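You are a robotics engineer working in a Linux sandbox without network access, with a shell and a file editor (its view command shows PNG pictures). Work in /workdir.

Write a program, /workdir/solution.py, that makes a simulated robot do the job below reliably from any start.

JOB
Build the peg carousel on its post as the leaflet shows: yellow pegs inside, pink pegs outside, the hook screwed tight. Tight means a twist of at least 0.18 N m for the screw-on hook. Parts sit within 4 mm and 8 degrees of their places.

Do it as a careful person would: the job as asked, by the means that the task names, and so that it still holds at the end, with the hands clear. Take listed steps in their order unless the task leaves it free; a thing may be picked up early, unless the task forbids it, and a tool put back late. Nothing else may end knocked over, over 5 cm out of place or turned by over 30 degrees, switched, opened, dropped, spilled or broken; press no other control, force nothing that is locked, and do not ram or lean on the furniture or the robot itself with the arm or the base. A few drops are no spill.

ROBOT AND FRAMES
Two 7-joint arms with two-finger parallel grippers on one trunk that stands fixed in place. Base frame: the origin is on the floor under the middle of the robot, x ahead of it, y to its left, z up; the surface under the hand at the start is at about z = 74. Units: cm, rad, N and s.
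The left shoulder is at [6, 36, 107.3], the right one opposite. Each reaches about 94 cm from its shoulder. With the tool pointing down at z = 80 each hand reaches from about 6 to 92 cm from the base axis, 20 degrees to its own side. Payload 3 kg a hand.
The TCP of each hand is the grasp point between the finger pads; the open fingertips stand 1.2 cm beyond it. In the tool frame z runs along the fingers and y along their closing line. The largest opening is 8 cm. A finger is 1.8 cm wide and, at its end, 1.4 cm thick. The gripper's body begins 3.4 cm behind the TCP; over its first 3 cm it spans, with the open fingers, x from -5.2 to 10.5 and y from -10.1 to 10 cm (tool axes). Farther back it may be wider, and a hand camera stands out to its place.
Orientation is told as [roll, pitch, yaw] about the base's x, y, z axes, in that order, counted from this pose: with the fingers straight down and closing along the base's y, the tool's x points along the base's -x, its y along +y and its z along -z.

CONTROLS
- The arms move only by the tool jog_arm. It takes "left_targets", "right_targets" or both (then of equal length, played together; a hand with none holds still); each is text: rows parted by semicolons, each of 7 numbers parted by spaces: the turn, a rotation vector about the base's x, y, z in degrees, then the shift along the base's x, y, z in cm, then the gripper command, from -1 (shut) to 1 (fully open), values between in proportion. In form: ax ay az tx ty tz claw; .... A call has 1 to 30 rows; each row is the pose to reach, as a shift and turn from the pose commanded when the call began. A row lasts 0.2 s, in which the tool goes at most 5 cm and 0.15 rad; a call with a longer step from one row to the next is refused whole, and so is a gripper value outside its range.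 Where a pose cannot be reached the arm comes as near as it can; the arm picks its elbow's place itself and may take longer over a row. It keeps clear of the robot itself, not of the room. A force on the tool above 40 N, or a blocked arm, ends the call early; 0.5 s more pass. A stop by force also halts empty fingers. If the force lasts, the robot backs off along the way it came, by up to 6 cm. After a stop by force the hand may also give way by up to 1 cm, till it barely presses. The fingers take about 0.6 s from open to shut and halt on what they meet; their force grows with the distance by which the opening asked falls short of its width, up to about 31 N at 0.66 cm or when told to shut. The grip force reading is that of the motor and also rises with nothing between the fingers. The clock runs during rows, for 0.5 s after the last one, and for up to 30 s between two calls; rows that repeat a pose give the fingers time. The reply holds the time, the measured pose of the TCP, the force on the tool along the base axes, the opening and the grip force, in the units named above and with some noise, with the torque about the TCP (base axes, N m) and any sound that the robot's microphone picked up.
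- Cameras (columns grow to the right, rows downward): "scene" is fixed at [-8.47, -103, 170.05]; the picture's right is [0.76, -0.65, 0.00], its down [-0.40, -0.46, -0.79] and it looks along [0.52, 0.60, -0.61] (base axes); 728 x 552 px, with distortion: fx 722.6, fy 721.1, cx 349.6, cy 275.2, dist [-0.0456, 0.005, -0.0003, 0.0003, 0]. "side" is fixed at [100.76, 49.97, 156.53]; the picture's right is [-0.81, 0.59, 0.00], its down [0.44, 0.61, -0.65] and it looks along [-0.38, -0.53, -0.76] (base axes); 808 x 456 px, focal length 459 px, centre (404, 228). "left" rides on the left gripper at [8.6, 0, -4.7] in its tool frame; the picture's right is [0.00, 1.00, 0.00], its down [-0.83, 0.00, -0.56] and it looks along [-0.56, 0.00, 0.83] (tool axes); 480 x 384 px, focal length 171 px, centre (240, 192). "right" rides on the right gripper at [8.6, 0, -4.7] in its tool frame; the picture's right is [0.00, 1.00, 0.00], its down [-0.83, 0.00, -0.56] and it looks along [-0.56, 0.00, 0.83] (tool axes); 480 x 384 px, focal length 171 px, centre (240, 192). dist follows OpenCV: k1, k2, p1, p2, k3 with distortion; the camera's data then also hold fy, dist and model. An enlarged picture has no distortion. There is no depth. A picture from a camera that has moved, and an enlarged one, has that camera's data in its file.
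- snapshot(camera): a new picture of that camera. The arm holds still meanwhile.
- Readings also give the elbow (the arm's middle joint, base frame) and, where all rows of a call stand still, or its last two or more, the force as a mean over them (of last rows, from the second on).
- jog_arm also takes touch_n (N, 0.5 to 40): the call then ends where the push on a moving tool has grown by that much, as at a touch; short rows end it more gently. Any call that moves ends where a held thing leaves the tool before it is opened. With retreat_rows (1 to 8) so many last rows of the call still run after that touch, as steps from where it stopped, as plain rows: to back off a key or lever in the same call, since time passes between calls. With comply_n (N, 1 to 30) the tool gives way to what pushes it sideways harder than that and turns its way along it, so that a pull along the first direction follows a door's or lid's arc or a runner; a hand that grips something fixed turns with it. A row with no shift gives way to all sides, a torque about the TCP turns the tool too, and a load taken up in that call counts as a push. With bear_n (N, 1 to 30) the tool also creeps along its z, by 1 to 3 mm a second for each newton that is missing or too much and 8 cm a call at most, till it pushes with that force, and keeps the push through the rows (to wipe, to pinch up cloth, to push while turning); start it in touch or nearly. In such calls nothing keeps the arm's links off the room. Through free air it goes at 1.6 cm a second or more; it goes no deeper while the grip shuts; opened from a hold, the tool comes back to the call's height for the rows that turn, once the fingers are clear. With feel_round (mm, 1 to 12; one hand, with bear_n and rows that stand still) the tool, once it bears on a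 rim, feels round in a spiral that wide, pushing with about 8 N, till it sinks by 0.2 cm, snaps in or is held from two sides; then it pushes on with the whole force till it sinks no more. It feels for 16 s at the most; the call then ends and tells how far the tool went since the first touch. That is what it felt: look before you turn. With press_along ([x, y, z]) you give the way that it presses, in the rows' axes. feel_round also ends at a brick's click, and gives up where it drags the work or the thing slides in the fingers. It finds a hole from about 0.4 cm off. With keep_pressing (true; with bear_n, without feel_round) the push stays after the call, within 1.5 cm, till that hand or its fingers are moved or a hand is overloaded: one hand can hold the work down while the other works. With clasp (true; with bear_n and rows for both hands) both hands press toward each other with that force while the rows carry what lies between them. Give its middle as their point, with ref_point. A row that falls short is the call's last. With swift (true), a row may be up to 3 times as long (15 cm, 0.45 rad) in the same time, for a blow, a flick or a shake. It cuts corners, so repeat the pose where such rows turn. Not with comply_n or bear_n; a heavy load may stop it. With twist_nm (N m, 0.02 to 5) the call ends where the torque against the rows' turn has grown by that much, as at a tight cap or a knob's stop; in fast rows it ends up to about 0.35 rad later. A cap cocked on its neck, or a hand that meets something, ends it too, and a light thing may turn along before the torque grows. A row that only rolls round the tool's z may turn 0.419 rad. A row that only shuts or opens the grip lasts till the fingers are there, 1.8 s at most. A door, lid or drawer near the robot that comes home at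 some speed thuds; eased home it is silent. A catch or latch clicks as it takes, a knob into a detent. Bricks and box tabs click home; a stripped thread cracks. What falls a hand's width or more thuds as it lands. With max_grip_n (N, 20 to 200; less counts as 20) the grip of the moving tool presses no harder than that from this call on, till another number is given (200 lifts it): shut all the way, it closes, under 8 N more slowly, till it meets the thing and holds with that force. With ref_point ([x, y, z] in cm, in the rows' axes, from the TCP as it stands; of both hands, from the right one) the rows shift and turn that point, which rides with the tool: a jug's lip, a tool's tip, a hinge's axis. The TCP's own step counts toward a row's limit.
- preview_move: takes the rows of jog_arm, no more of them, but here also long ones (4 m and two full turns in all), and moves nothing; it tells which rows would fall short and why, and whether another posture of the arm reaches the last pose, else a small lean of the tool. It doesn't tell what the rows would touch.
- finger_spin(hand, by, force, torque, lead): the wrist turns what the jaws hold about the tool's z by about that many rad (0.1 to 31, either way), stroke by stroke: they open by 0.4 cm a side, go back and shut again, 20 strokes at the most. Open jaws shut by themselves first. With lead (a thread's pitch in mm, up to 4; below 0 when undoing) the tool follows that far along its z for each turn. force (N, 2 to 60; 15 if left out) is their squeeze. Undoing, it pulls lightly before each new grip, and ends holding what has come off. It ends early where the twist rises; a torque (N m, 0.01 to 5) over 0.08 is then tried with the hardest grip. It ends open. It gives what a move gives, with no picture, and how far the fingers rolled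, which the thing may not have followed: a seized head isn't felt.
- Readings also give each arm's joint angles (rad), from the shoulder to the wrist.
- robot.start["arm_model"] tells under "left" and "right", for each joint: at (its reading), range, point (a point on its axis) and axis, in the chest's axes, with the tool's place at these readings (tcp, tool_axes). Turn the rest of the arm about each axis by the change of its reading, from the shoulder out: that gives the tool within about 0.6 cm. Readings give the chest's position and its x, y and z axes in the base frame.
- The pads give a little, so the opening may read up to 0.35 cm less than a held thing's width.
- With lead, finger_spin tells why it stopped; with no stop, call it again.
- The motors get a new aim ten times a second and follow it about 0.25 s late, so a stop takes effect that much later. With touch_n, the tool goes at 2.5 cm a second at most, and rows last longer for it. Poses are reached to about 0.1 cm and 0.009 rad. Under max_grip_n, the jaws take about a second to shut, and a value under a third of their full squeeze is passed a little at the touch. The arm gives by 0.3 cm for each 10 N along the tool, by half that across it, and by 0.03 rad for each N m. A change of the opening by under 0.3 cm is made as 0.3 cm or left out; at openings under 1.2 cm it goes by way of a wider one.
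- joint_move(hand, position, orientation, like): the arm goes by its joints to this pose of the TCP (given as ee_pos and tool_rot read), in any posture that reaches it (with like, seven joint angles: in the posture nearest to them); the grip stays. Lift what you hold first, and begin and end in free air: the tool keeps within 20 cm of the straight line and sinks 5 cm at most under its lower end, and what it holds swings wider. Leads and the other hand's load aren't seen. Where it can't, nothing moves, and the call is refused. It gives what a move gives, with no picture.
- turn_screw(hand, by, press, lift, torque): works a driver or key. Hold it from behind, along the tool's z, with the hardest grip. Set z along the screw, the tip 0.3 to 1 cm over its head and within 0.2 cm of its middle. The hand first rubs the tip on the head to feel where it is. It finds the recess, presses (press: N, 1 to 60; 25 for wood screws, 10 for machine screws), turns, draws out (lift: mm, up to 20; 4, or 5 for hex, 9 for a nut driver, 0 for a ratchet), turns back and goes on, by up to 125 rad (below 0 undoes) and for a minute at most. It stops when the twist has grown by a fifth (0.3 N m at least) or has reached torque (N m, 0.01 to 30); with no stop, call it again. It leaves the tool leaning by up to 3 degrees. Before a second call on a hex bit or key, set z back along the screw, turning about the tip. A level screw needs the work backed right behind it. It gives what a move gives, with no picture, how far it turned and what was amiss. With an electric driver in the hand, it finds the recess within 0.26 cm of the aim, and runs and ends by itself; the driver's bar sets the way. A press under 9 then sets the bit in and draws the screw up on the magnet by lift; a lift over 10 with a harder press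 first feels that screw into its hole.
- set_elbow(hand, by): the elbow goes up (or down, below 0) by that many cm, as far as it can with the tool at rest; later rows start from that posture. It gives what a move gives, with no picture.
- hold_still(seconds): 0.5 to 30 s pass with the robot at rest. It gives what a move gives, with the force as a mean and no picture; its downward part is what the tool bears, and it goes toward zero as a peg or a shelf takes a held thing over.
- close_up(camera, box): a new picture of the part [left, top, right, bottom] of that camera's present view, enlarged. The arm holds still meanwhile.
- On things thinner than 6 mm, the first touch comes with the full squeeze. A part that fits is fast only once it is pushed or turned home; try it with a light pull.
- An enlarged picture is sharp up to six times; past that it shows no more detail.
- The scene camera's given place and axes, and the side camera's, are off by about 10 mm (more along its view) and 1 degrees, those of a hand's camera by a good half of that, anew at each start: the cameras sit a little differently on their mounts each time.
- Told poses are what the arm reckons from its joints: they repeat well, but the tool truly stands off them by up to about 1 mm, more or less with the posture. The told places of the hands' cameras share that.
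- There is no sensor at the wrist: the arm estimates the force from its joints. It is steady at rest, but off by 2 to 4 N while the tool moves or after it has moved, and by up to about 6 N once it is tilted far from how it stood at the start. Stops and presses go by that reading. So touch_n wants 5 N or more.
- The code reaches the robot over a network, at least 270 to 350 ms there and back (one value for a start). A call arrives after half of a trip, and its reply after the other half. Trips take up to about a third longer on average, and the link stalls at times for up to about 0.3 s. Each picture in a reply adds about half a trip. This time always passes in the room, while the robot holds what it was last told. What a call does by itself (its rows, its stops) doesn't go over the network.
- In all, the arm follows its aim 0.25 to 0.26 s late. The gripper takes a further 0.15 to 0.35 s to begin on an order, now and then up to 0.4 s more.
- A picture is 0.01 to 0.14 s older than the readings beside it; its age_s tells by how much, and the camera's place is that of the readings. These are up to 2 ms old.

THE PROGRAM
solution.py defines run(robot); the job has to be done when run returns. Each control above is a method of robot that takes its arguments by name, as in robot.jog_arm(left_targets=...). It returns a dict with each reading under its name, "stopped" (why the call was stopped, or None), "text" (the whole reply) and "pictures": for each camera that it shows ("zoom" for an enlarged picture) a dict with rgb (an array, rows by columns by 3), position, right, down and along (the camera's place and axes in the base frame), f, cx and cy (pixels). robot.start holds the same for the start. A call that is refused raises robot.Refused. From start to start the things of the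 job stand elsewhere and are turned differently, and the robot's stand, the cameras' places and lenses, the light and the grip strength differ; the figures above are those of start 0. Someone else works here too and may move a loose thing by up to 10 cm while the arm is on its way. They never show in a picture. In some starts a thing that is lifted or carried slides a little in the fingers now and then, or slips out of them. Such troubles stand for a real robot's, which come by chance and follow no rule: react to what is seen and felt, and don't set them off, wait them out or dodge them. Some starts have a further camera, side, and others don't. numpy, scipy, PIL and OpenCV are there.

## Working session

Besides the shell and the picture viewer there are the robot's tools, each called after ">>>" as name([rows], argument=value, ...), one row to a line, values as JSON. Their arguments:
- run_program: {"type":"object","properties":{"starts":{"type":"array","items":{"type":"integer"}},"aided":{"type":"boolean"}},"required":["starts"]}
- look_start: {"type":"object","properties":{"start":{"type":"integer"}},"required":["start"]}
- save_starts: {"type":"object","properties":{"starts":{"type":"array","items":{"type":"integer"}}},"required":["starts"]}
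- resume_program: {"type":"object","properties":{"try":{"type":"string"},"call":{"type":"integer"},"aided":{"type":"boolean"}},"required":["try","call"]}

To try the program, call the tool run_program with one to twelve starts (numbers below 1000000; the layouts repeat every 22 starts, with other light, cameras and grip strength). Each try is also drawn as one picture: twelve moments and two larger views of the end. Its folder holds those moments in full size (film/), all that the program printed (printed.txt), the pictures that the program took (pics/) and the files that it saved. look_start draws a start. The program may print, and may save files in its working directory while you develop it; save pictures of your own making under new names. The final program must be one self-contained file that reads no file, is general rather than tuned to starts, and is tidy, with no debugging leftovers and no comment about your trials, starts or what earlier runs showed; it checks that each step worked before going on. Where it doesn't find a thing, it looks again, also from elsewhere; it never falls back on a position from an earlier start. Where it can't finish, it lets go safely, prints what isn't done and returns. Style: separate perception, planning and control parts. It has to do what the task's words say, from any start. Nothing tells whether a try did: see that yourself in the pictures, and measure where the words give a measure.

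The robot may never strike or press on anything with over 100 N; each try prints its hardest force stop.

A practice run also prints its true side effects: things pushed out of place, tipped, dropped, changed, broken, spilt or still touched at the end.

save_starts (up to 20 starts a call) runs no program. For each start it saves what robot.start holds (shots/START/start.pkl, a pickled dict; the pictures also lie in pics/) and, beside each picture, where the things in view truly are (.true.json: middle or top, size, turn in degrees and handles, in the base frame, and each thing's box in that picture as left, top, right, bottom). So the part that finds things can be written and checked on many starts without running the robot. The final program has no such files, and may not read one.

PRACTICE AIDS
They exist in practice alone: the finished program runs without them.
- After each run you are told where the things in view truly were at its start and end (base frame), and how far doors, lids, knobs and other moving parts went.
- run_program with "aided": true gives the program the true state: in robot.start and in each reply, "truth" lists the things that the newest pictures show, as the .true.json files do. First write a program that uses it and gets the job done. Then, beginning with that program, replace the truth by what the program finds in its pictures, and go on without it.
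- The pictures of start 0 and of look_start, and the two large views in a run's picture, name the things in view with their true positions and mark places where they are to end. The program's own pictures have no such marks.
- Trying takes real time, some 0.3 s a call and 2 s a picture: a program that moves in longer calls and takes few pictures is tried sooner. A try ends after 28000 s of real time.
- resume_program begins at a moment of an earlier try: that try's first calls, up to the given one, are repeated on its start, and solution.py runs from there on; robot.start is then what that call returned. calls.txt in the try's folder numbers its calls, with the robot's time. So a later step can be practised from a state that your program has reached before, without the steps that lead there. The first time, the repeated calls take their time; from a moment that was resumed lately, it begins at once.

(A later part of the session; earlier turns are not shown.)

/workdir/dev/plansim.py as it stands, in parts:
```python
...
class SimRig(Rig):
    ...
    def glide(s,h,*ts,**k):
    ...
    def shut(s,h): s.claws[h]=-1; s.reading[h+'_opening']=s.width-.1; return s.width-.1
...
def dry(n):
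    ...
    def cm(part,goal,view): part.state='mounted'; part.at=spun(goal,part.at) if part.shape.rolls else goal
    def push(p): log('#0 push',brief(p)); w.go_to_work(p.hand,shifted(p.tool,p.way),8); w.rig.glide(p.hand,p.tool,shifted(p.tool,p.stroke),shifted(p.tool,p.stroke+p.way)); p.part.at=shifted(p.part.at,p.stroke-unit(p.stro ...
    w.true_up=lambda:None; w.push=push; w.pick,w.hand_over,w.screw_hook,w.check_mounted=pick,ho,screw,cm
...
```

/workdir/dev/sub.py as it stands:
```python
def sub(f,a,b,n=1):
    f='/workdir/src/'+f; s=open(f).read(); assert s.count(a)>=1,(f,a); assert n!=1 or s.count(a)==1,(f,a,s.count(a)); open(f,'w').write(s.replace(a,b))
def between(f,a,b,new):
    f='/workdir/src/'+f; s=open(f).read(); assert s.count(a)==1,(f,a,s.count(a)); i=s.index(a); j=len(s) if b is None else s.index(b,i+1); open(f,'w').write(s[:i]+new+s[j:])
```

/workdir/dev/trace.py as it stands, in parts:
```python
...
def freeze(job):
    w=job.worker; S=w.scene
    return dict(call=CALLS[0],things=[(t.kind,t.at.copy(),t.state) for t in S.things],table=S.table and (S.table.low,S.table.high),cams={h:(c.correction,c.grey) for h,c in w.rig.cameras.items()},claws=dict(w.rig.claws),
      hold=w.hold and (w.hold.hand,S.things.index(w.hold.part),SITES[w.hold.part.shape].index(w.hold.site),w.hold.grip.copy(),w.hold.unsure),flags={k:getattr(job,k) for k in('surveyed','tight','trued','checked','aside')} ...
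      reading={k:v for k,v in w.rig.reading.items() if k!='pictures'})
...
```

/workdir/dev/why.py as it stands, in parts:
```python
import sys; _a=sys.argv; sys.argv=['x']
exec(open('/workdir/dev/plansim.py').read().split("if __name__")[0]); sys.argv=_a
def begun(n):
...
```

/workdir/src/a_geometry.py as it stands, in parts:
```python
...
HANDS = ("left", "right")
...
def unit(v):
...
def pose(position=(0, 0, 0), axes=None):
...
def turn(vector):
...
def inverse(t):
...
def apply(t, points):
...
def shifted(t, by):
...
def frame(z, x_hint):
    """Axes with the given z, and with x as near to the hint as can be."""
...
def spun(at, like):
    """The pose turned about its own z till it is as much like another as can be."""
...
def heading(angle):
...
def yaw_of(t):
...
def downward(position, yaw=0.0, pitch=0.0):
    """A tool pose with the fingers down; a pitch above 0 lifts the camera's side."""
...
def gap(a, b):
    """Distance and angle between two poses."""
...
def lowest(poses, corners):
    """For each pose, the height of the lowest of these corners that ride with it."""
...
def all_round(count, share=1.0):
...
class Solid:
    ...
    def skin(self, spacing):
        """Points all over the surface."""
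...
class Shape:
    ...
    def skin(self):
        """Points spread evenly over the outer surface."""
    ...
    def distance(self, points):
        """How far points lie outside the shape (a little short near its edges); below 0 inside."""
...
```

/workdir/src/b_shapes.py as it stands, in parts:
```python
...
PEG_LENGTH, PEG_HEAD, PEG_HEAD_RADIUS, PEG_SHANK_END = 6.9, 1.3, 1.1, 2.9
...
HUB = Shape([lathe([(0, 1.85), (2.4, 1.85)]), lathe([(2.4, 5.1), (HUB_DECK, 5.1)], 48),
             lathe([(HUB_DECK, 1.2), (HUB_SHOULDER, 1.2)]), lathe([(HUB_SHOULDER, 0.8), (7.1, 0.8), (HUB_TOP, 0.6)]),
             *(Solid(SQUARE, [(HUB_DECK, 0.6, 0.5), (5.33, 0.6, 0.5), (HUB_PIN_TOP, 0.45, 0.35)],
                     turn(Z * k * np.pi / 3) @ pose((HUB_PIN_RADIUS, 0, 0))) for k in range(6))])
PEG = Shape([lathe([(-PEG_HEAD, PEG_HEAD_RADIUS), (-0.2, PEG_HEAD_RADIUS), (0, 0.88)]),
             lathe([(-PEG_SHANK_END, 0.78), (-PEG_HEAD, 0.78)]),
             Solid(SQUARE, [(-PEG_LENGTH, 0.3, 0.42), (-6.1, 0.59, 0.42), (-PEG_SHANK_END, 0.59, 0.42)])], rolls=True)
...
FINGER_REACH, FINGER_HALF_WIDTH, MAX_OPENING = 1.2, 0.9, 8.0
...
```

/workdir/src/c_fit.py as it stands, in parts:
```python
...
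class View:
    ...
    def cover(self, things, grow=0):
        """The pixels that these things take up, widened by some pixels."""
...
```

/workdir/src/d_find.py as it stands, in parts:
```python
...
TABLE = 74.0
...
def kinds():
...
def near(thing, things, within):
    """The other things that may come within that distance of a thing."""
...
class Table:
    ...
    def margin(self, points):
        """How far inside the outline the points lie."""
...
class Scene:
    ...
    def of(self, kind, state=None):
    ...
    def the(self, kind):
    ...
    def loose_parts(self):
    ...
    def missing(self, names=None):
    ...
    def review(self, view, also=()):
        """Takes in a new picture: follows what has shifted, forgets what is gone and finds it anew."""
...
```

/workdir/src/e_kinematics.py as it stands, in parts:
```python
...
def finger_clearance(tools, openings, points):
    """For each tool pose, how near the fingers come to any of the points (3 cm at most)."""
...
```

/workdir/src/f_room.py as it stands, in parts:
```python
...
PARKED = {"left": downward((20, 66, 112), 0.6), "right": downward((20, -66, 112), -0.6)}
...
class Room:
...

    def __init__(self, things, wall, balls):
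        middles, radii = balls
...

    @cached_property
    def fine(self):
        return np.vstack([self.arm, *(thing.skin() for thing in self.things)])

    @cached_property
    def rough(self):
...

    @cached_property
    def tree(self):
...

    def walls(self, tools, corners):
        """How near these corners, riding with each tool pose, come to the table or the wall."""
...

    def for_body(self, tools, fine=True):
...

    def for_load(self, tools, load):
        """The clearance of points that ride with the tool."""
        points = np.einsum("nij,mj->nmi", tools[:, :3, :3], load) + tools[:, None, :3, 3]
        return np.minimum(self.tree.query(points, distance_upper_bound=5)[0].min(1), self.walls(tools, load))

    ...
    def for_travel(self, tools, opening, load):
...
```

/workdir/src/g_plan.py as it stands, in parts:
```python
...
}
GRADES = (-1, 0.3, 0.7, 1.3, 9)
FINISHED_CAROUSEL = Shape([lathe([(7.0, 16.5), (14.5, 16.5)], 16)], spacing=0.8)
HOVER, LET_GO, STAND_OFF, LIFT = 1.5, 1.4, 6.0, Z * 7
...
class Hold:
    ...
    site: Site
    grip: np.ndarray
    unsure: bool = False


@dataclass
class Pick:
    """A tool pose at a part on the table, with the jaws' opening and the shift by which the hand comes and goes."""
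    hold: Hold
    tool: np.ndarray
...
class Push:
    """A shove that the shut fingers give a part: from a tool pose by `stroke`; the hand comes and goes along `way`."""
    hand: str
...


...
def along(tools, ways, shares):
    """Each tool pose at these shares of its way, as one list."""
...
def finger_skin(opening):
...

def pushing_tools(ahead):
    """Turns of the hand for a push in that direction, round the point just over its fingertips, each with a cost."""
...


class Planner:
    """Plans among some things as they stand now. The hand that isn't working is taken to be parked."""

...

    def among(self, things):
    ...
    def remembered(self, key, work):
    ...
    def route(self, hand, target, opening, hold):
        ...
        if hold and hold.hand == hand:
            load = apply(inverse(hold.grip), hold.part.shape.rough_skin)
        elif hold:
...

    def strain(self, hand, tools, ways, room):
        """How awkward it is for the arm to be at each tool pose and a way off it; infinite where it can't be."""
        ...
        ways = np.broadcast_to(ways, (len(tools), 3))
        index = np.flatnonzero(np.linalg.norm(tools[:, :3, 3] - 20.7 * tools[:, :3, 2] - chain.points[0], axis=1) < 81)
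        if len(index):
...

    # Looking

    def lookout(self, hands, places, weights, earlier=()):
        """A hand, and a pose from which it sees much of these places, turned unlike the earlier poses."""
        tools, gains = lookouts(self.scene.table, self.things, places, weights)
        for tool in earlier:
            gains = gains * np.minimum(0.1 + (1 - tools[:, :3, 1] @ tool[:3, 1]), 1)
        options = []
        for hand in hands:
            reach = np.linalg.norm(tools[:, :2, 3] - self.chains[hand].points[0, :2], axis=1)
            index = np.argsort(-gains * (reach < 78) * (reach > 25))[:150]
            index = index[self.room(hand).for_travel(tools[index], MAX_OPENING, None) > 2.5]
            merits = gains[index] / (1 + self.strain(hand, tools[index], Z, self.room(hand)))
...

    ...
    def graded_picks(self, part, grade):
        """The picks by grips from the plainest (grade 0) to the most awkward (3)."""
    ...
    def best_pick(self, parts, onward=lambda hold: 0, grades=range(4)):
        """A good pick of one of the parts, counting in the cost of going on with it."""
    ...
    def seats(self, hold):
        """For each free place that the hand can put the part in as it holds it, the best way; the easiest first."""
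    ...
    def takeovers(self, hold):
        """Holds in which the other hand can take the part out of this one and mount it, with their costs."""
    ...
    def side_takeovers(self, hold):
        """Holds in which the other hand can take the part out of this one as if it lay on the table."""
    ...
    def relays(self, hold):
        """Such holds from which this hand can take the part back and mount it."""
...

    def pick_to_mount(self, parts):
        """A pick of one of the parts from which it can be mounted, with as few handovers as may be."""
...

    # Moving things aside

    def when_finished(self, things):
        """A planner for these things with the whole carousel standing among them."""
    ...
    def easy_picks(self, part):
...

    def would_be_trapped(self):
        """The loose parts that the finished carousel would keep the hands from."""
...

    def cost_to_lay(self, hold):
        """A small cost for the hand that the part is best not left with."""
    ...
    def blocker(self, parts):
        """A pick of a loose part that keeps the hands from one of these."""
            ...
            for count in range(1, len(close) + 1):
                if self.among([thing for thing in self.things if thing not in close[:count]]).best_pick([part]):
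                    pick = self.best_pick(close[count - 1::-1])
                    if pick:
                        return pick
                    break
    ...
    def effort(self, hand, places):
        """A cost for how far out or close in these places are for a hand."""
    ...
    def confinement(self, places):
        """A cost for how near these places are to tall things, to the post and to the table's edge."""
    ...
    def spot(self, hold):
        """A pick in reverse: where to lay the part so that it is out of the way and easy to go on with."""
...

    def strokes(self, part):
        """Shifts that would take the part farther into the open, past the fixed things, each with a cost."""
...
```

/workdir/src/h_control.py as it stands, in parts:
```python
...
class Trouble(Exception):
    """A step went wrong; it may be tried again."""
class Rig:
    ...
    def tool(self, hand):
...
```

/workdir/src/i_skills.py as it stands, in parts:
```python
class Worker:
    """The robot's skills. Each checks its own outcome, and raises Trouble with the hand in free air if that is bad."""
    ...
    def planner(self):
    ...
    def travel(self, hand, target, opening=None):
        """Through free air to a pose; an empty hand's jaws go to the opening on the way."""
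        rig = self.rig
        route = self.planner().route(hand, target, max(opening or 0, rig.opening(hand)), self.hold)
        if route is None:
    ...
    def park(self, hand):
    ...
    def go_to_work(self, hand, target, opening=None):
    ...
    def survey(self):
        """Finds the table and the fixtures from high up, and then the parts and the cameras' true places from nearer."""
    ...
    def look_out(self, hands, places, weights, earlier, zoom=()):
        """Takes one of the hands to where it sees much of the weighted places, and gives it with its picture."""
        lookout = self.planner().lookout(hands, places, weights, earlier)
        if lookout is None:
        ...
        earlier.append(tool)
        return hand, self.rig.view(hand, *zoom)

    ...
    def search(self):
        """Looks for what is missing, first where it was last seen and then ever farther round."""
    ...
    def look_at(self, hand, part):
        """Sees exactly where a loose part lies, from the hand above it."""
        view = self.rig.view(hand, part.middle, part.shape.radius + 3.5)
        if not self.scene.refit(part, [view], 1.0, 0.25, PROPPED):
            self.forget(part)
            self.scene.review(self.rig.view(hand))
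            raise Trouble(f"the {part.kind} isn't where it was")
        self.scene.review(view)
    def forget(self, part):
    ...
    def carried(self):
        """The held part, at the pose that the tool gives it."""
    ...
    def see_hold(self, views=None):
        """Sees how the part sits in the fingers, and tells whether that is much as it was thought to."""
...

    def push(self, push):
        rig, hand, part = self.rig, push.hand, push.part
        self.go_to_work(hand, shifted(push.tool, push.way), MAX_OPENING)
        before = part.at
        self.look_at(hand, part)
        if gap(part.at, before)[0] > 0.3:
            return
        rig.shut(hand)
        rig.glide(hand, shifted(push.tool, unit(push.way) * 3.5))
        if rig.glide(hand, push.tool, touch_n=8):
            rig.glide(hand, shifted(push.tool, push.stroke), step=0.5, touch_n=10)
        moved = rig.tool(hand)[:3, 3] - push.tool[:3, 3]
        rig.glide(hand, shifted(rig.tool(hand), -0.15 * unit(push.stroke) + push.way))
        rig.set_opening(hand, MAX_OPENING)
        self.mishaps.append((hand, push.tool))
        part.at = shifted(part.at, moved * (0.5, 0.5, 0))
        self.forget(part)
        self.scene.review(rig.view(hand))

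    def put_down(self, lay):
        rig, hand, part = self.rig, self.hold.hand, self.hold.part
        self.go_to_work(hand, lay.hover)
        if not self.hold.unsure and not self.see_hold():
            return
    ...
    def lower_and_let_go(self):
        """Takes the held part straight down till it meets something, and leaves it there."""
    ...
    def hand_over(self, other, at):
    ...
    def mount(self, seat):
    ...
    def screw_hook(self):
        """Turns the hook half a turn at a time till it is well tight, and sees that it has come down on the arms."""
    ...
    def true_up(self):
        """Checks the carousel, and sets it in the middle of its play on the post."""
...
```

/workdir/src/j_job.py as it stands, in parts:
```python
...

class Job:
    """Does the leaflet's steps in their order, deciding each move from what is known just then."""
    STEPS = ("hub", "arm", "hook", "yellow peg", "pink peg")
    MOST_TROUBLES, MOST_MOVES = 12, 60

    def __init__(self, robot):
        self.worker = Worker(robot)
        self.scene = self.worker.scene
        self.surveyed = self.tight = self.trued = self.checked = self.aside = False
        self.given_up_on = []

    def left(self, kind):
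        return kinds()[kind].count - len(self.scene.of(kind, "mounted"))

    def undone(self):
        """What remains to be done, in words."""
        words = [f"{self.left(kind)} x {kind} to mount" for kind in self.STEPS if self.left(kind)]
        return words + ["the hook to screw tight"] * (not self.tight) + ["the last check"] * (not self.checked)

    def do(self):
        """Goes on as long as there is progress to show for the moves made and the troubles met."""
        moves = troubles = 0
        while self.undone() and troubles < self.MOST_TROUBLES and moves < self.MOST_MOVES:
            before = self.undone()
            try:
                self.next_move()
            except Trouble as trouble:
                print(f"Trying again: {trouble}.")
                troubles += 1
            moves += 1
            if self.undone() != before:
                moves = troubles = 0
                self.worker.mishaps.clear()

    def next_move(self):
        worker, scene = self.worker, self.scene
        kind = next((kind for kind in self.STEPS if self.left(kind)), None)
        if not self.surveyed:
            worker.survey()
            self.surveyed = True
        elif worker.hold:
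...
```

```bash
cd /workdir; python - <<'E'
exec(open('/workdir/dev/sub.py').read())
between('g_plan.py','def pushing_tools(','class Planner','''class Pusher:
    """What a hand shoves with: its shut fingers, or the blade of a peg that it holds by the head."""

    def __init__(self, hand, hold=None):
        self.hand, self.hold = hand, hold
        self.opening, self.radius = (hold.site.width, 0.6) if hold else (0.0, 1.45)
        self.points = apply(inverse(hold.grip), PEG.skin[::12]) if hold else finger_skin(0)[::4]
        self.tip = apply(inverse(hold.grip), Z * (0.6 - PEG_LENGTH)) if hold else Z * 0.7

    def turns(self, yaw):
        """Tool poses with the tip just over the table at the origin, each with a cost."""
        leans = [np.zeros(3), *(lean * heading(yaw + way) for lean in (0.1, 0.22, 0.4, 0.6, 0.8, 1.0) for way in all_round(8))]
        tools = np.array([turn(lean) @ downward((0, 0, 0), yaw + spin) @ pose(-self.tip) for lean in leans for spin in all_round(8)])
        tools[:, 2, 3] += TABLE + 0.25 - lowest(tools, self.points)
        return tools, 0.6 * np.linalg.norm(leans, axis=1).repeat(8)


''')
sub('g_plan.py','''"""A shove that the shut fingers give a part: from a tool pose by `stroke`; the hand comes and goes along `way`."""''','''"""A shove for a part: from a tool pose by `stroke`; the hand comes and goes along `way`."""''')
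sub('g_plan.py','''    grip: np.ndarray
    unsure: bool = False
''','''    grip: np.ndarray
    unsure: bool = False

    @property
    def load(self):
        """Points on the part, in the tool's frame."""
        return apply(inverse(self.grip), self.part.shape.rough_skin)
''')
sub('g_plan.py','load = apply(inverse(hold.grip), hold.part.shape.rough_skin)','load = hold.load')
sub('g_plan.py','def lookout(self, hands, places, weights, earlier=()):','def lookout(self, hands, places, weights, earlier, hold):')
sub('g_plan.py','''            index = index[self.room(hand).for_travel(tools[index], MAX_OPENING, None) > 2.5]''','''            index = index[self.room(hand).for_travel(tools[index], MAX_OPENING, hold and hold.load) > 2.5]''')
between('g_plan.py','    def strokes(self, part):',None,'''    def exposure(self, place):
        """A cost for how hard a part is to get at there."""
        return 2 * self.confinement(place[None])[0] + min(self.effort(hand, place) for hand in HANDS)

    def strokes(self, part):
        """Shifts that would take the part farther into the open, past the fixed things, each with a cost."""
        core, loose = apply(part.at, part.shape.core), self.scene.loose_parts()
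        fixed = [thing for thing in near(part, self.things, 20) if thing not in loose]
        touching = min([0.3, *(thing.distance(core).min() for thing in fixed)])
        for angle, length in itertools.product(yaw_of(self.scene.the("rack").at) + all_round(16), (4, 8, 13, 19)):
            stroke = length * heading(angle)
            swept = np.vstack([core + share * stroke for share in np.linspace(0, 1, length)])
            cost = self.exposure(part.middle + stroke)
            if (cost < self.exposure(part.middle) + 0.2 and self.scene.table.margin(part.middle + stroke) > 9
                    and all(thing.distance(swept).min() > touching - 0.2 for thing in fixed)):
                shoved = sum(other.distance(swept).min() < 0.5 for other in near(part, loose, length))
                yield cost + 0.03 * length + 0.4 * shoved, stroke

    def shoves(self, part, radius):
        """Lines for a pusher of that radius, each as a cost, a start behind the part and a stroke; the best first."""
        low = part.skin()[part.skin()[:, 2] < TABLE + 2.4] - part.middle
        options = []
        for cost, stroke in self.remembered((part, "strokes"), lambda: list(self.strokes(part))):
            ahead, aside, lines = unit(stroke), np.cross(Z, unit(stroke)), []
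            for offset in np.arange(-3, 3.1, 0.3):
                off_line = np.abs(low @ aside - offset)
                if (off_line < 0.3).any():
                    back = (low[off_line < radius + 0.35] @ ahead).min() - radius - 0.55
                    run_up = (low[off_line < 0.65 * radius] @ ahead).min() - 0.7 * radius - back
                    start = (part.middle + back * ahead + offset * aside) * (1, 1, 0)
                    if self.room("left").fine_tree.query(start + Z * (TABLE + 0.8))[0] > 0.6 * radius + 0.3:
                        lines.append((cost + 0.5 * abs(offset) + 0.15 * run_up, start, stroke + run_up * ahead))
            options += sorted(lines, key=lambda line: line[0])[:2]
        return sorted(options, key=lambda option: option[0])

    def push(self, parts, pushers):
        """A way to shove one of the parts, which can't be gripped, out into the open."""
        for part in parts:
            best = None
            for cost, start, stroke in self.shoves(part, pushers[0].radius)[:40]:
                if best and best.cost < cost + 0.7:
                    break
                pushes = [push for pusher in pushers for push in self.pushes(pusher, part, start, stroke, cost)]
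                best = min([*pushes, *[best] * bool(best)], key=lambda push: push.cost, default=None)
            if best:
                return best
        return None

    def pushes(self, pusher, part, start, stroke, cost):
        """The turns in which a hand can set the pusher down at a place and take it along a stroke."""
        hand = pusher.hand
        room, fixed = self.room(hand), self.room(hand, *self.scene.loose_parts())
        tools, costs = self.remembered(pusher, lambda: pusher.turns(yaw_of(self.scene.the("rack").at)))
        tools = along(tools, start, [1])
        ways = np.where(tools[:, 2, 2:3] < -0.7, LIFT, -12 * tools[:, :3, 2])
        index = np.flatnonzero(self.within_reach(hand, tools) & self.within_reach(hand, along(tools, stroke, [1])))
        for ahead, up in ((0, 0), (1, 0), (0.5, 0), (0.25, 0), (0.75, 0), *itertools.product((0, 1), (0.15, 0.4, 1))):
            for free in (lambda at: (fixed if ahead else room).for_load(at, pusher.points, True) > 0.2,
                         lambda at: room.for_body(at) > 0.5,
                         lambda at: finger_clearance(at, pusher.opening, fixed.fine) > 0.2):
                if len(index):
                    index = index[free(along(tools[index], ahead * stroke + up * ways[index], [1]))]
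        index = index[np.argsort(costs[index])[:60]]
        ends = [self.strain(hand, along(tools[index], stroke, [ahead]), ways[index], room) for ahead in (0, 1)]
        return [Push(hand, part, tools[k], stroke, ways[k], cost + costs[k] + strain)
                for k, strain in zip(index, np.maximum(*ends)) if strain < 3]

    def borrowing(self, parts):
        """A pick of a like peg out of the carousel, with which that hand can then shove one of these."""
        pegs = self.scene.of(parts[0].kind, "mounted") if parts[0].shape is PEG else []
        picks = {}
        for pick in (pick for peg in pegs for pick in self.graded_picks(peg, 0) if pick.tool[2, 2] < -0.99):
            picks[pick.hold.hand] = min(picks.get(pick.hold.hand, pick), pick, key=lambda each: each.cost)
        push = picks and self.push(parts, [Pusher(hand, pick.hold) for hand, pick in picks.items()])
        return picks[push.hand] if push else None
''')
sub('g_plan.py','''    def strain(self, hand, tools, ways, room):''','''    def within_reach(self, hand, tools):
        """Whether the arm is long enough to put its wrist behind each tool pose."""
        return np.linalg.norm(tools[:, :3, 3] - 20.7 * tools[:, :3, 2] - self.chains[hand].points[0], axis=1) < 81

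    def strain(self, hand, tools, ways, room):''')
sub('g_plan.py','index = np.flatnonzero(np.linalg.norm(tools[:, :3, 3] - 20.7 * tools[:, :3, 2] - chain.points[0], axis=1) < 81)','index = np.flatnonzero(self.within_reach(hand, tools))')
sub('f_room.py','''    def walls(self''','''    @cached_property
    def fine_tree(self):
        return cKDTree(self.fine)

    def walls(self''')
sub('f_room.py','def for_load(self, tools, load):','def for_load(self, tools, load, fine=False):')
sub('f_room.py','''        return np.minimum(self.tree.query(points, distance_upper_bound=5)[0].min(1), self.walls(tools, load))''','''        free = (self.fine_tree if fine else self.tree).query(points, distance_upper_bound=1 if fine else 5)[0]
        return np.minimum(free.min(1), self.walls(tools, load))''')
# skills
sub('i_skills.py','''        """Through free air to a pose; an empty hand's jaws go to the opening on the way."""
        rig = self.rig
''','''        """Through free air to a pose; an empty hand's jaws go to the opening on the way."""
        rig, opening = self.rig, None if self.holds(hand) else opening
''')
sub('i_skills.py','''    # Moving
''','''    def holds(self, hand):
        return self.hold is not None and self.hold.hand == hand

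    # Moving
''')
sub('i_skills.py','''    # Looking

''','''    # Looking

    def view_past(self, hand, *zoom):
        """A picture in which a held part only stands in the way."""
        view = self.rig.view(hand, *zoom)
        view.blockers += [self.hold.part.moved(self.carried().at)] if self.hold else []
        return view

''')
sub('i_skills.py','lookout(hands, places, weights, earlier)','lookout(hands, places, weights, earlier, self.hold)')
sub('i_skills.py','return hand, self.rig.view(hand, *zoom)','return hand, self.view_past(hand, *zoom)')
sub('i_skills.py','view = self.rig.view(hand, part.middle, part.shape.radius + 3.5)','view = self.view_past(hand, part.middle, part.shape.radius + 3.5)')
sub('i_skills.py','''            self.scene.review(self.rig.view(hand))
            raise Trouble(f"the {part.kind} isn't where''','''            self.scene.review(self.view_past(hand))
            raise Trouble(f"the {part.kind} isn't where''')
between('i_skills.py','    def push(self, push):','    def put_down(','''    def push(self, push):
        """With the held peg or the shut fingers, once a closer look bears the plan out."""
        rig, hand, part = self.rig, push.hand, push.part
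        if not any(np.linalg.norm(view.eye - part.middle) < 26 and view.age(rig) < 25 for view in part.views):
            before = part.at
            self.look_at(self.look_out([hand], part.skin()[::40], np.ones(len(part.skin()[::40])), [])[0], part)
            if gap(spun(part.at, before), before)[0] > 0.25:
                return
        self.go_to_work(hand, shifted(push.tool, push.way))
        if self.hold and not self.see_hold():
            return
        if not self.hold:
            rig.shut(hand)
        rig.glide(hand, shifted(push.tool, unit(push.way) * 3.5))
        if rig.glide(hand, push.tool, touch_n=7):
            rig.glide(hand, shifted(push.tool, push.stroke), step=0.5, touch_n=8)
        moved = rig.tool(hand)[:3, 3] - push.tool[:3, 3]
        rig.glide(hand, shifted(rig.tool(hand), -0.15 * unit(push.stroke) + push.way))
        self.mishaps.append((hand, push.tool))
        part.at = shifted(part.at, moved * (0.6, 0.6, 0))
        self.forget(part)

''')
sub('i_skills.py','''        if not any(np.linalg.norm(view.eye - part.middle) < 26 and view.age(rig) < 25 for view in part.views):
            before = part.at
            self.look_at(self.look_out([hand], part.skin()[::40], np.ones(len(part.skin()[::40])), [])[0], part)
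            if gap(spun(part.at, before), before)[0] > 0.25:
                return
''','''        before, marks = part.at, apply(part.at, part.shape.core)
        self.look_at(self.look_out([hand], marks, np.ones(len(marks)), [])[0], part)
        far, angle = gap(spun(part.at, before) if part.shape.rolls else part.at, before)
        if far > 0.3 or angle > 0.1:
            return
''')
between('j_job.py','class Job:',None,'''class Job:
    """Does the leaflet's steps in their order, deciding each move from what is known just then."""
    STEPS = ("hub", "arm", "hook", "yellow peg", "pink peg")
    MOST_TROUBLES, MOST_MOVES = 15, 80

    def __init__(self, robot):
        self.worker = Worker(robot)
        self.scene = self.worker.scene
        self.surveyed = self.tight = self.trued = self.checked = False
        self.purpose, self.given_up_on = "mount", []

    def left(self, kind):
        return kinds()[kind].count - len(self.scene.of(kind, "mounted"))

    def undone(self):
        """What remains to be done, in words."""
        words = [f"{self.left(kind)} x {kind} to mount" for kind in self.STEPS if self.left(kind)]
        return words + ["the hook to screw tight"] * (not self.tight) + ["the last check"] * (not self.checked)

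    def progress(self):
        return sum(thing.state == "mounted" for thing in self.scene.things) + self.surveyed + self.tight

    def do(self):
        """Goes on as long as there is progress to show for the moves made and the troubles met."""
        moves = troubles = farthest = 0
        while self.undone() and troubles < self.MOST_TROUBLES and moves < self.MOST_MOVES:
            try:
                self.next_move()
            except Trouble as trouble:
                print(f"Trying again: {trouble}.")
                troubles += 1
            moves += 1
            if self.progress() > farthest:
                moves, troubles, farthest = 0, 0, self.progress()
                self.worker.mishaps.clear()

    def next_move(self):
        worker, scene = self.worker, self.scene
        kind = next((kind for kind in self.STEPS if self.left(kind)), None)
        if not self.surveyed:
            worker.survey()
            self.surveyed = True
        elif worker.hold and self.purpose != "shove":
            self.go_on(worker.hold)
        elif scene.missing() not in ([], self.given_up_on):
            worker.search()
            self.given_up_on = scene.missing()
        elif worker.hold:
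            self.shove_with(worker.hold)
        elif not self.left("hook") and not self.tight:
            worker.screw_hook()
            self.tight = True
        elif self.tight and not self.trued:
            self.trued = True
            worker.true_up()
        elif kind:
            self.fetch(kind)
        else:
            worker.true_up()
            self.checked = True

    def take(self, pick, purpose):
        """Makes the pick, if there is one, and tells whether there was."""
        if pick:
            self.purpose = purpose
            self.worker.pick(pick)
        return bool(pick)

    def shove(self, push):
        if push:
            self.worker.push(push)
        return bool(push)

    def fetch(self, kind):
        """Picks up a part that the carousel would cover, or else one to mount, or makes one of them free to pick up."""
        plan, parts = self.worker.planner(), self.scene.of(kind, "loose")
        if not parts:
            self.given_up_on = []
            raise Trouble(f"no {kind} is in sight")
        parts.sort(key=lambda part: np.linalg.norm(part.middle - self.scene.the("post").middle))
        if kind in ("hub", "arm") and self.clear_ground(plan):
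            return
        pick = plan.pick_to_mount(parts)
        if pick and pick.cost < AWKWARD:
            self.take(pick, "mount")
            return
        shift = plan.best_pick([part for part in parts if len(part.lay_at) < 4], plan.cost_to_lay)
        if not (self.take(shift if shift and shift.cost < AWKWARD else plan.blocker(parts), "shift")
                or self.take(plan.borrowing(parts) if len(self.worker.mishaps) < 12 else None, "shove")
                or self.take(pick, "mount") or self.take(shift, "shift")
                or self.shove(plan.push(parts, [Pusher(hand) for hand in HANDS]))):
            raise Trouble(f"no {kind} can be gripped")

    def clear_ground(self, plan):
        """Makes a move toward getting the parts away that the carousel would cover. Tells whether there was any."""
        parts = plan.would_be_trapped()
        pick = plan.best_pick(parts, plan.cost_to_lay)
        covered = [part for part in parts if plan.off_post(part) < 17]
        return (self.take(pick if pick and pick.cost < AWKWARD else plan.blocker(parts), "shift")
                or self.take(plan.best_pick(covered), "shift")
                or self.shove(plan.push(covered, [Pusher(hand) for hand in HANDS])))

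    def shove_with(self, hold):
        """Shoves on with the borrowed peg till another of its kind can be picked up."""
        plan, parts = self.worker.planner(), self.scene.of(hold.part.kind, "loose")
        pick = plan.best_pick(parts)
        if hold.unsure or pick and pick.cost < AWKWARD or not self.shove(plan.push(parts, [Pusher(hold.hand, hold)])):
            self.purpose = "mount"

    def go_on(self, hold):
        """Mounts the held part, or hands it to the hand that can, or lays it where it is better placed."""
        worker, plan = self.worker, self.worker.planner()
        if self.purpose == "mount" and not hold.unsure:
            if plan.seats(hold):
                return worker.mount(plan.seats(hold)[0])
            handover = plan.handover(hold, plan.takeovers(hold)) or plan.handover(hold, plan.relays(hold))
            if handover:
                return worker.hand_over(*handover)
        lay = plan.spot(hold)
        if lay:
            return worker.put_down(lay)
        handover = plan.handover(hold, plan.side_takeovers(hold))
        if handover is None:
            raise Trouble(f"there is no room to put the {hold.part.kind} down")
        return worker.hand_over(*handover)

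    def wind_up(self):
        """Puts down what is held and takes both hands away."""
        worker = self.worker
        self.purpose = "mount" if self.purpose == "shove" else "shift"
        for attempt in range(6):
            try:
                if worker.hold and attempt < 3:
                    self.go_on(worker.hold)
                elif worker.hold:
                    worker.lower_and_let_go()
                else:
                    for hand in sorted(HANDS, key=lambda hand: -gap(worker.rig.tool(hand), PARKED[hand])[0]):
                        worker.park(hand)
                    return
            except Trouble as trouble:
                print(f"While winding up: {trouble}.")


def run(robot):
    job = Job(robot)
    job.do()
    job.wind_up()
    print(f"Not done: {', '.join(job.undone())}." if job.undone() else "The carousel is built.")
''')
sub('g_plan.py','GRADES = (-1, 0.3, 0.7, 1.3, 9)','GRADES, AWKWARD = (-1, 0.3, 0.7, 1.3, 9), 2.3')
between('g_plan.py','    def would_be_trapped(self):','    def cost_to_lay(','''    def off_post(self, part):
        return np.linalg.norm((part.skin() - self.scene.the("post").middle)[:, :2], axis=1).min()

    def would_be_trapped(self):
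        """The loose parts that the finished carousel would keep the hands from."""
        parts = self.scene.loose_parts()
        later = self.when_finished([thing for thing in self.things if thing not in parts])
        return [part for part in sorted(parts, key=self.off_post) if part.shape is not HUB
                and (self.off_post(part) < 15 or self.off_post(part) < 27 and not any(later.easy_picks(part)))]

''')
sub('g_plan.py','''                if self.among([thing for thing in self.things if thing not in close[:count]]).best_pick([part]):
                    pick = self.best_pick(close[count - 1::-1])
                    if pick:
                        return pick''','''                freed = self.among([thing for thing in self.things if thing not in close[:count]]).best_pick([part])
                if freed and freed.cost < AWKWARD:
                    pick = self.best_pick([other for other in close[count - 1::-1] if len(other.lay_at) < 4])
                    if pick:
                        return pick''')
E
sed -i "s/'checked','aside')/'checked','purpose')/" dev/trace.py
python - <<'E'
s=open('/workdir/dev/plansim.py').read()
s=s.replace("w.go_to_work(p.hand,shifted(p.tool,p.way),8);","w.go_to_work(p.hand,shifted(p.tool,p.way));")
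open('/workdir/dev/plansim.py','w').write(s)
E
(timeout 200 python dev/plansim.py 1 -v -c > /tmp/v1.txt 2>&1 &); timeout 200 python -u dev/plansim.py 12 -v -c 2>&1| cut -c1-170; sleep 20; head -12 /tmp/v1.txt | cut -c1-170
```

```text
#0 t908 r5 pick left pink peg site(0, 0, -0.6) [ 57.99 -10.7   88.01] tilt0 open4.0 cost0.13
#0 push left pink peg [77.88  3.65 74.88] from [77.43 -0.61 81.14] by [-0.01 19.73  0.  ] tilt6 cost1.21
#0 t928 r7 mount on arm [ 57.99 -10.7   88.01] tilt0 cost0.03
#0 t938 r9 pick left pink peg site(0, 0, -2.75) [77.78 21.69 75.55] tilt0 open3.4 cost0.03
#0 t945 r10 hand_over to right [0.   0.   0.22] [60.3  12.05 87.79]
#0 t960 r11 mount on arm [ 45.59 -32.14  88.19] tilt15 cost0.28
12 undone [] picks 2 downs 0 overs 1 pushes 1 unreach 0 real 11 []
#0 t771 r4 pick left yellow peg site(0, 0, -0.6) [67.98 -1.2  88.01] tilt0 open4.0 cost0.12
#0 push left yellow peg [91.33 15.22 74.8 ] from [88.12 13.4  80.64] by [1.84 4.46 0.  ] tilt23 cost3.96
#0 push left yellow peg [92.79 18.75 74.8 ] from [90.27 18.68 80.18] by [-0.    5.27  0.  ] tilt34 cost3.78
#0 push left yellow peg [92.79 23.02 74.8 ] from [91.73 22.03 79.93] by [-7.85 18.92  0.  ] tilt34 cost3.05
#0 t803 r8 mount on arm [67.98 -1.2  88.01] tilt0 cost0.04
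#0 t813 r10 pick left yellow peg site(0, 0, -3.1) [85.05 41.23 75.6 ] tilt15 open5.4 cost2.28
#0 t823 r11 hand_over to right [0.   0.   0.22] [66.21  8.43 93.08]
#0 t841 r11 mount on arm [75.59 -5.61 88.22] tilt15 cost0.64
#0 t855 r16 pick left pink peg site(0, 0, -2.75) [57.5  37.69 75.8 ] tilt0 open3.4 cost0.13
#0 t869 r21 hand_over to right [0.   0.   0.22] [67.33  8.06 92.79]
#0 t886 r22 mount on arm [ 67.96 -24.31  88.19] tilt15 cost0.27
#0 t903 r26 pick left pink peg site(0, 0, -3.1) [70.3  41.83 75.73] tilt15 open3.4 cost0.33
```

```bash
cd /workdir; ls; wc -l src/*.py; cat dev/build.sh
```

```text
__pycache__
backup
data
dev
pics
runs
shots
solution.py
src
start0
   289 src/a_geometry.py
   110 src/b_shapes.py
   369 src/c_fit.py
   391 src/d_find.py
   161 src/e_kinematics.py
   170 src/f_room.py
   690 src/g_plan.py
   134 src/h_control.py
   444 src/i_skills.py
   155 src/j_job.py
  2913 total
#!/bin/bash
# build.sh          -> self-contained solution.py
# build.sh dev [RUN CALL] -> frozen copy of the sources plus the tracing wrapper
cd /workdir
if [ "$1" = dev ]; then
  { cat src/*.py; echo; echo "import time,pickle,sys,os,glob as _g"; echo "class Fake:
    def __init__(s,n): s.start=pickle.load(open(f'/workdir/shots/{n}/start.pkl','rb'))"; cat dev/trace.py
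    echo "def run(robot):"; echo "    STOP[0]=lambda job:sum('!!' in l for l in LOG)>=${MAXT:-8} ${EXTRA}"
    if [ -n "$2" ]; then echo "    dev_run(robot,('$2',$3))"; else echo "    dev_run(robot)"; fi; } > solution.py
else
  cat src/*.py > solution.py
fi
python -m py_compile solution.py && wc -l solution.py
```

```bash
cd /workdir; cat src/j_job.py
```

```text
# ======================================================================================================================
# The job
# ======================================================================================================================

class Job:
    """Does the leaflet's steps in their order, deciding each move from what is known just then."""
    STEPS = ("hub", "arm", "hook", "yellow peg", "pink peg")
    MOST_TROUBLES, MOST_MOVES = 15, 80

    def __init__(self, robot):
        self.worker = Worker(robot)
        self.scene = self.worker.scene
        self.surveyed = self.tight = self.trued = self.checked = False
        self.purpose, self.given_up_on = "mount", []

    def left(self, kind):
        return kinds()[kind].count - len(self.scene.of(kind, "mounted"))

    def undone(self):
        """What remains to be done, in words."""
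        words = [f"{self.left(kind)} x {kind} to mount" for kind in self.STEPS if self.left(kind)]
        return words + ["the hook to screw tight"] * (not self.tight) + ["the last check"] * (not self.checked)

    def progress(self):
        return sum(thing.state == "mounted" for thing in self.scene.things) + self.surveyed + self.tight

    def do(self):
        """Goes on as long as there is progress to show for the moves made and the troubles met."""
        moves = troubles = farthest = 0
        while self.undone() and troubles < self.MOST_TROUBLES and moves < self.MOST_MOVES:
            try:
                self.next_move()
            except Trouble as trouble:
                print(f"Trying again: {trouble}.")
                troubles += 1
            moves += 1
            if self.progress() > farthest:
                moves, troubles, farthest = 0, 0, self.progress()
                self.worker.mishaps.clear()

    def next_move(self):
        worker, scene = self.worker, self.scene
        kind = next((kind for kind in self.STEPS if self.left(kind)), None)
        if not self.surveyed:
            worker.survey()
            self.surveyed = True
        elif worker.hold and self.purpose != "shove":
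            self.go_on(worker.hold)
        elif scene.missing() not in ([], self.given_up_on):
            worker.search()
            self.given_up_on = scene.missing()
        elif worker.hold:
            self.shove_with(worker.hold)
        elif not self.left("hook") and not self.tight:
            worker.screw_hook()
            self.tight = True
        elif self.tight and not self.trued:
            self.trued = True
            worker.true_up()
        elif kind:
            self.fetch(kind)
        else:
            worker.true_up()
            self.checked = True

    def take(self, pick, purpose):
        """Makes the pick, if there is one, and tells whether there was."""
        if pick:
            self.purpose = purpose
            self.worker.pick(pick)
        return bool(pick)

    def shove(self, push):
        if push:
            self.worker.push(push)
        return bool(push)

    def fetch(self, kind):
        """Picks up a part that the carousel would cover, or else one to mount, or makes one of them free to pick up."""
        plan, parts = self.worker.planner(), self.scene.of(kind, "loose")
        if not parts:
            self.given_up_on = []
            raise Trouble(f"no {kind} is in sight")
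        parts.sort(key=lambda part: np.linalg.norm(part.middle - self.scene.the("post").middle))
        if kind in ("hub", "arm") and self.clear_ground(plan):
            return
        pick = plan.pick_to_mount(parts)
        if pick and pick.cost < AWKWARD:
            self.take(pick, "mount")
            return
        shift = plan.best_pick([part for part in parts if len(part.lay_at) < 4], plan.cost_to_lay)
        if not (self.take(shift if shift and shift.cost < AWKWARD else plan.blocker(parts), "shift")
                or self.take(plan.borrowing(parts) if len(self.worker.mishaps) < 12 else None, "shove")
                or self.take(pick, "mount") or self.take(shift, "shift")
                or self.shove(plan.push(parts, [Pusher(hand) for hand in HANDS]))):
            raise Trouble(f"no {kind} can be gripped")

    def clear_ground(self, plan):
        """Makes a move toward getting the parts away that the carousel would cover. Tells whether there was any."""
        parts = plan.would_be_trapped()
        pick = plan.best_pick(parts, plan.cost_to_lay)
        covered = [part for part in parts if plan.off_post(part) < 17]
        return (self.take(pick if pick and pick.cost < AWKWARD else plan.blocker(parts), "shift")
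                or self.take(plan.best_pick(covered), "shift")
                or self.shove(plan.push(covered, [Pusher(hand) for hand in HANDS])))

    def shove_with(self, hold):
        """Shoves on with the borrowed peg till another of its kind can be picked up."""
        plan, parts = self.worker.planner(), self.scene.of(hold.part.kind, "loose")
        pick = plan.best_pick(parts)
        if hold.unsure or pick and pick.cost < AWKWARD or not self.shove(plan.push(parts, [Pusher(hold.hand, hold)])):
            self.purpose = "mount"

    def go_on(self, hold):
        """Mounts the held part, or hands it to the hand that can, or lays it where it is better placed."""
        worker, plan = self.worker, self.worker.planner()
        if self.purpose == "mount" and not hold.unsure:
            if plan.seats(hold):
                return worker.mount(plan.seats(hold)[0])
            handover = plan.handover(hold, plan.takeovers(hold)) or plan.handover(hold, plan.relays(hold))
            if handover:
                return worker.hand_over(*handover)
        lay = plan.spot(hold)
        if lay:
            return worker.put_down(lay)
        handover = plan.handover(hold, plan.side_takeovers(hold))
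        if handover is None:
            raise Trouble(f"there is no room to put the {hold.part.kind} down")
        return worker.hand_over(*handover)

    def wind_up(self):
        """Puts down what is held and takes both hands away."""
        worker = self.worker
        self.purpose = "mount" if self.purpose == "shove" else "shift"
        for attempt in range(6):
            try:
                if worker.hold and attempt < 3:
                    self.go_on(worker.hold)
                elif worker.hold:
                    worker.lower_and_let_go()
                else:
                    for hand in sorted(HANDS, key=lambda hand: -gap(worker.rig.tool(hand), PARKED[hand])[0]):
                        worker.park(hand)
                    return
            except Trouble as trouble:
                print(f"While winding up: {trouble}.")


def run(robot):
    job = Job(robot)
    job.do()
    job.wind_up()
    print(f"Not done: {', '.join(job.undone())}." if job.undone() else "The carousel is built.")
```

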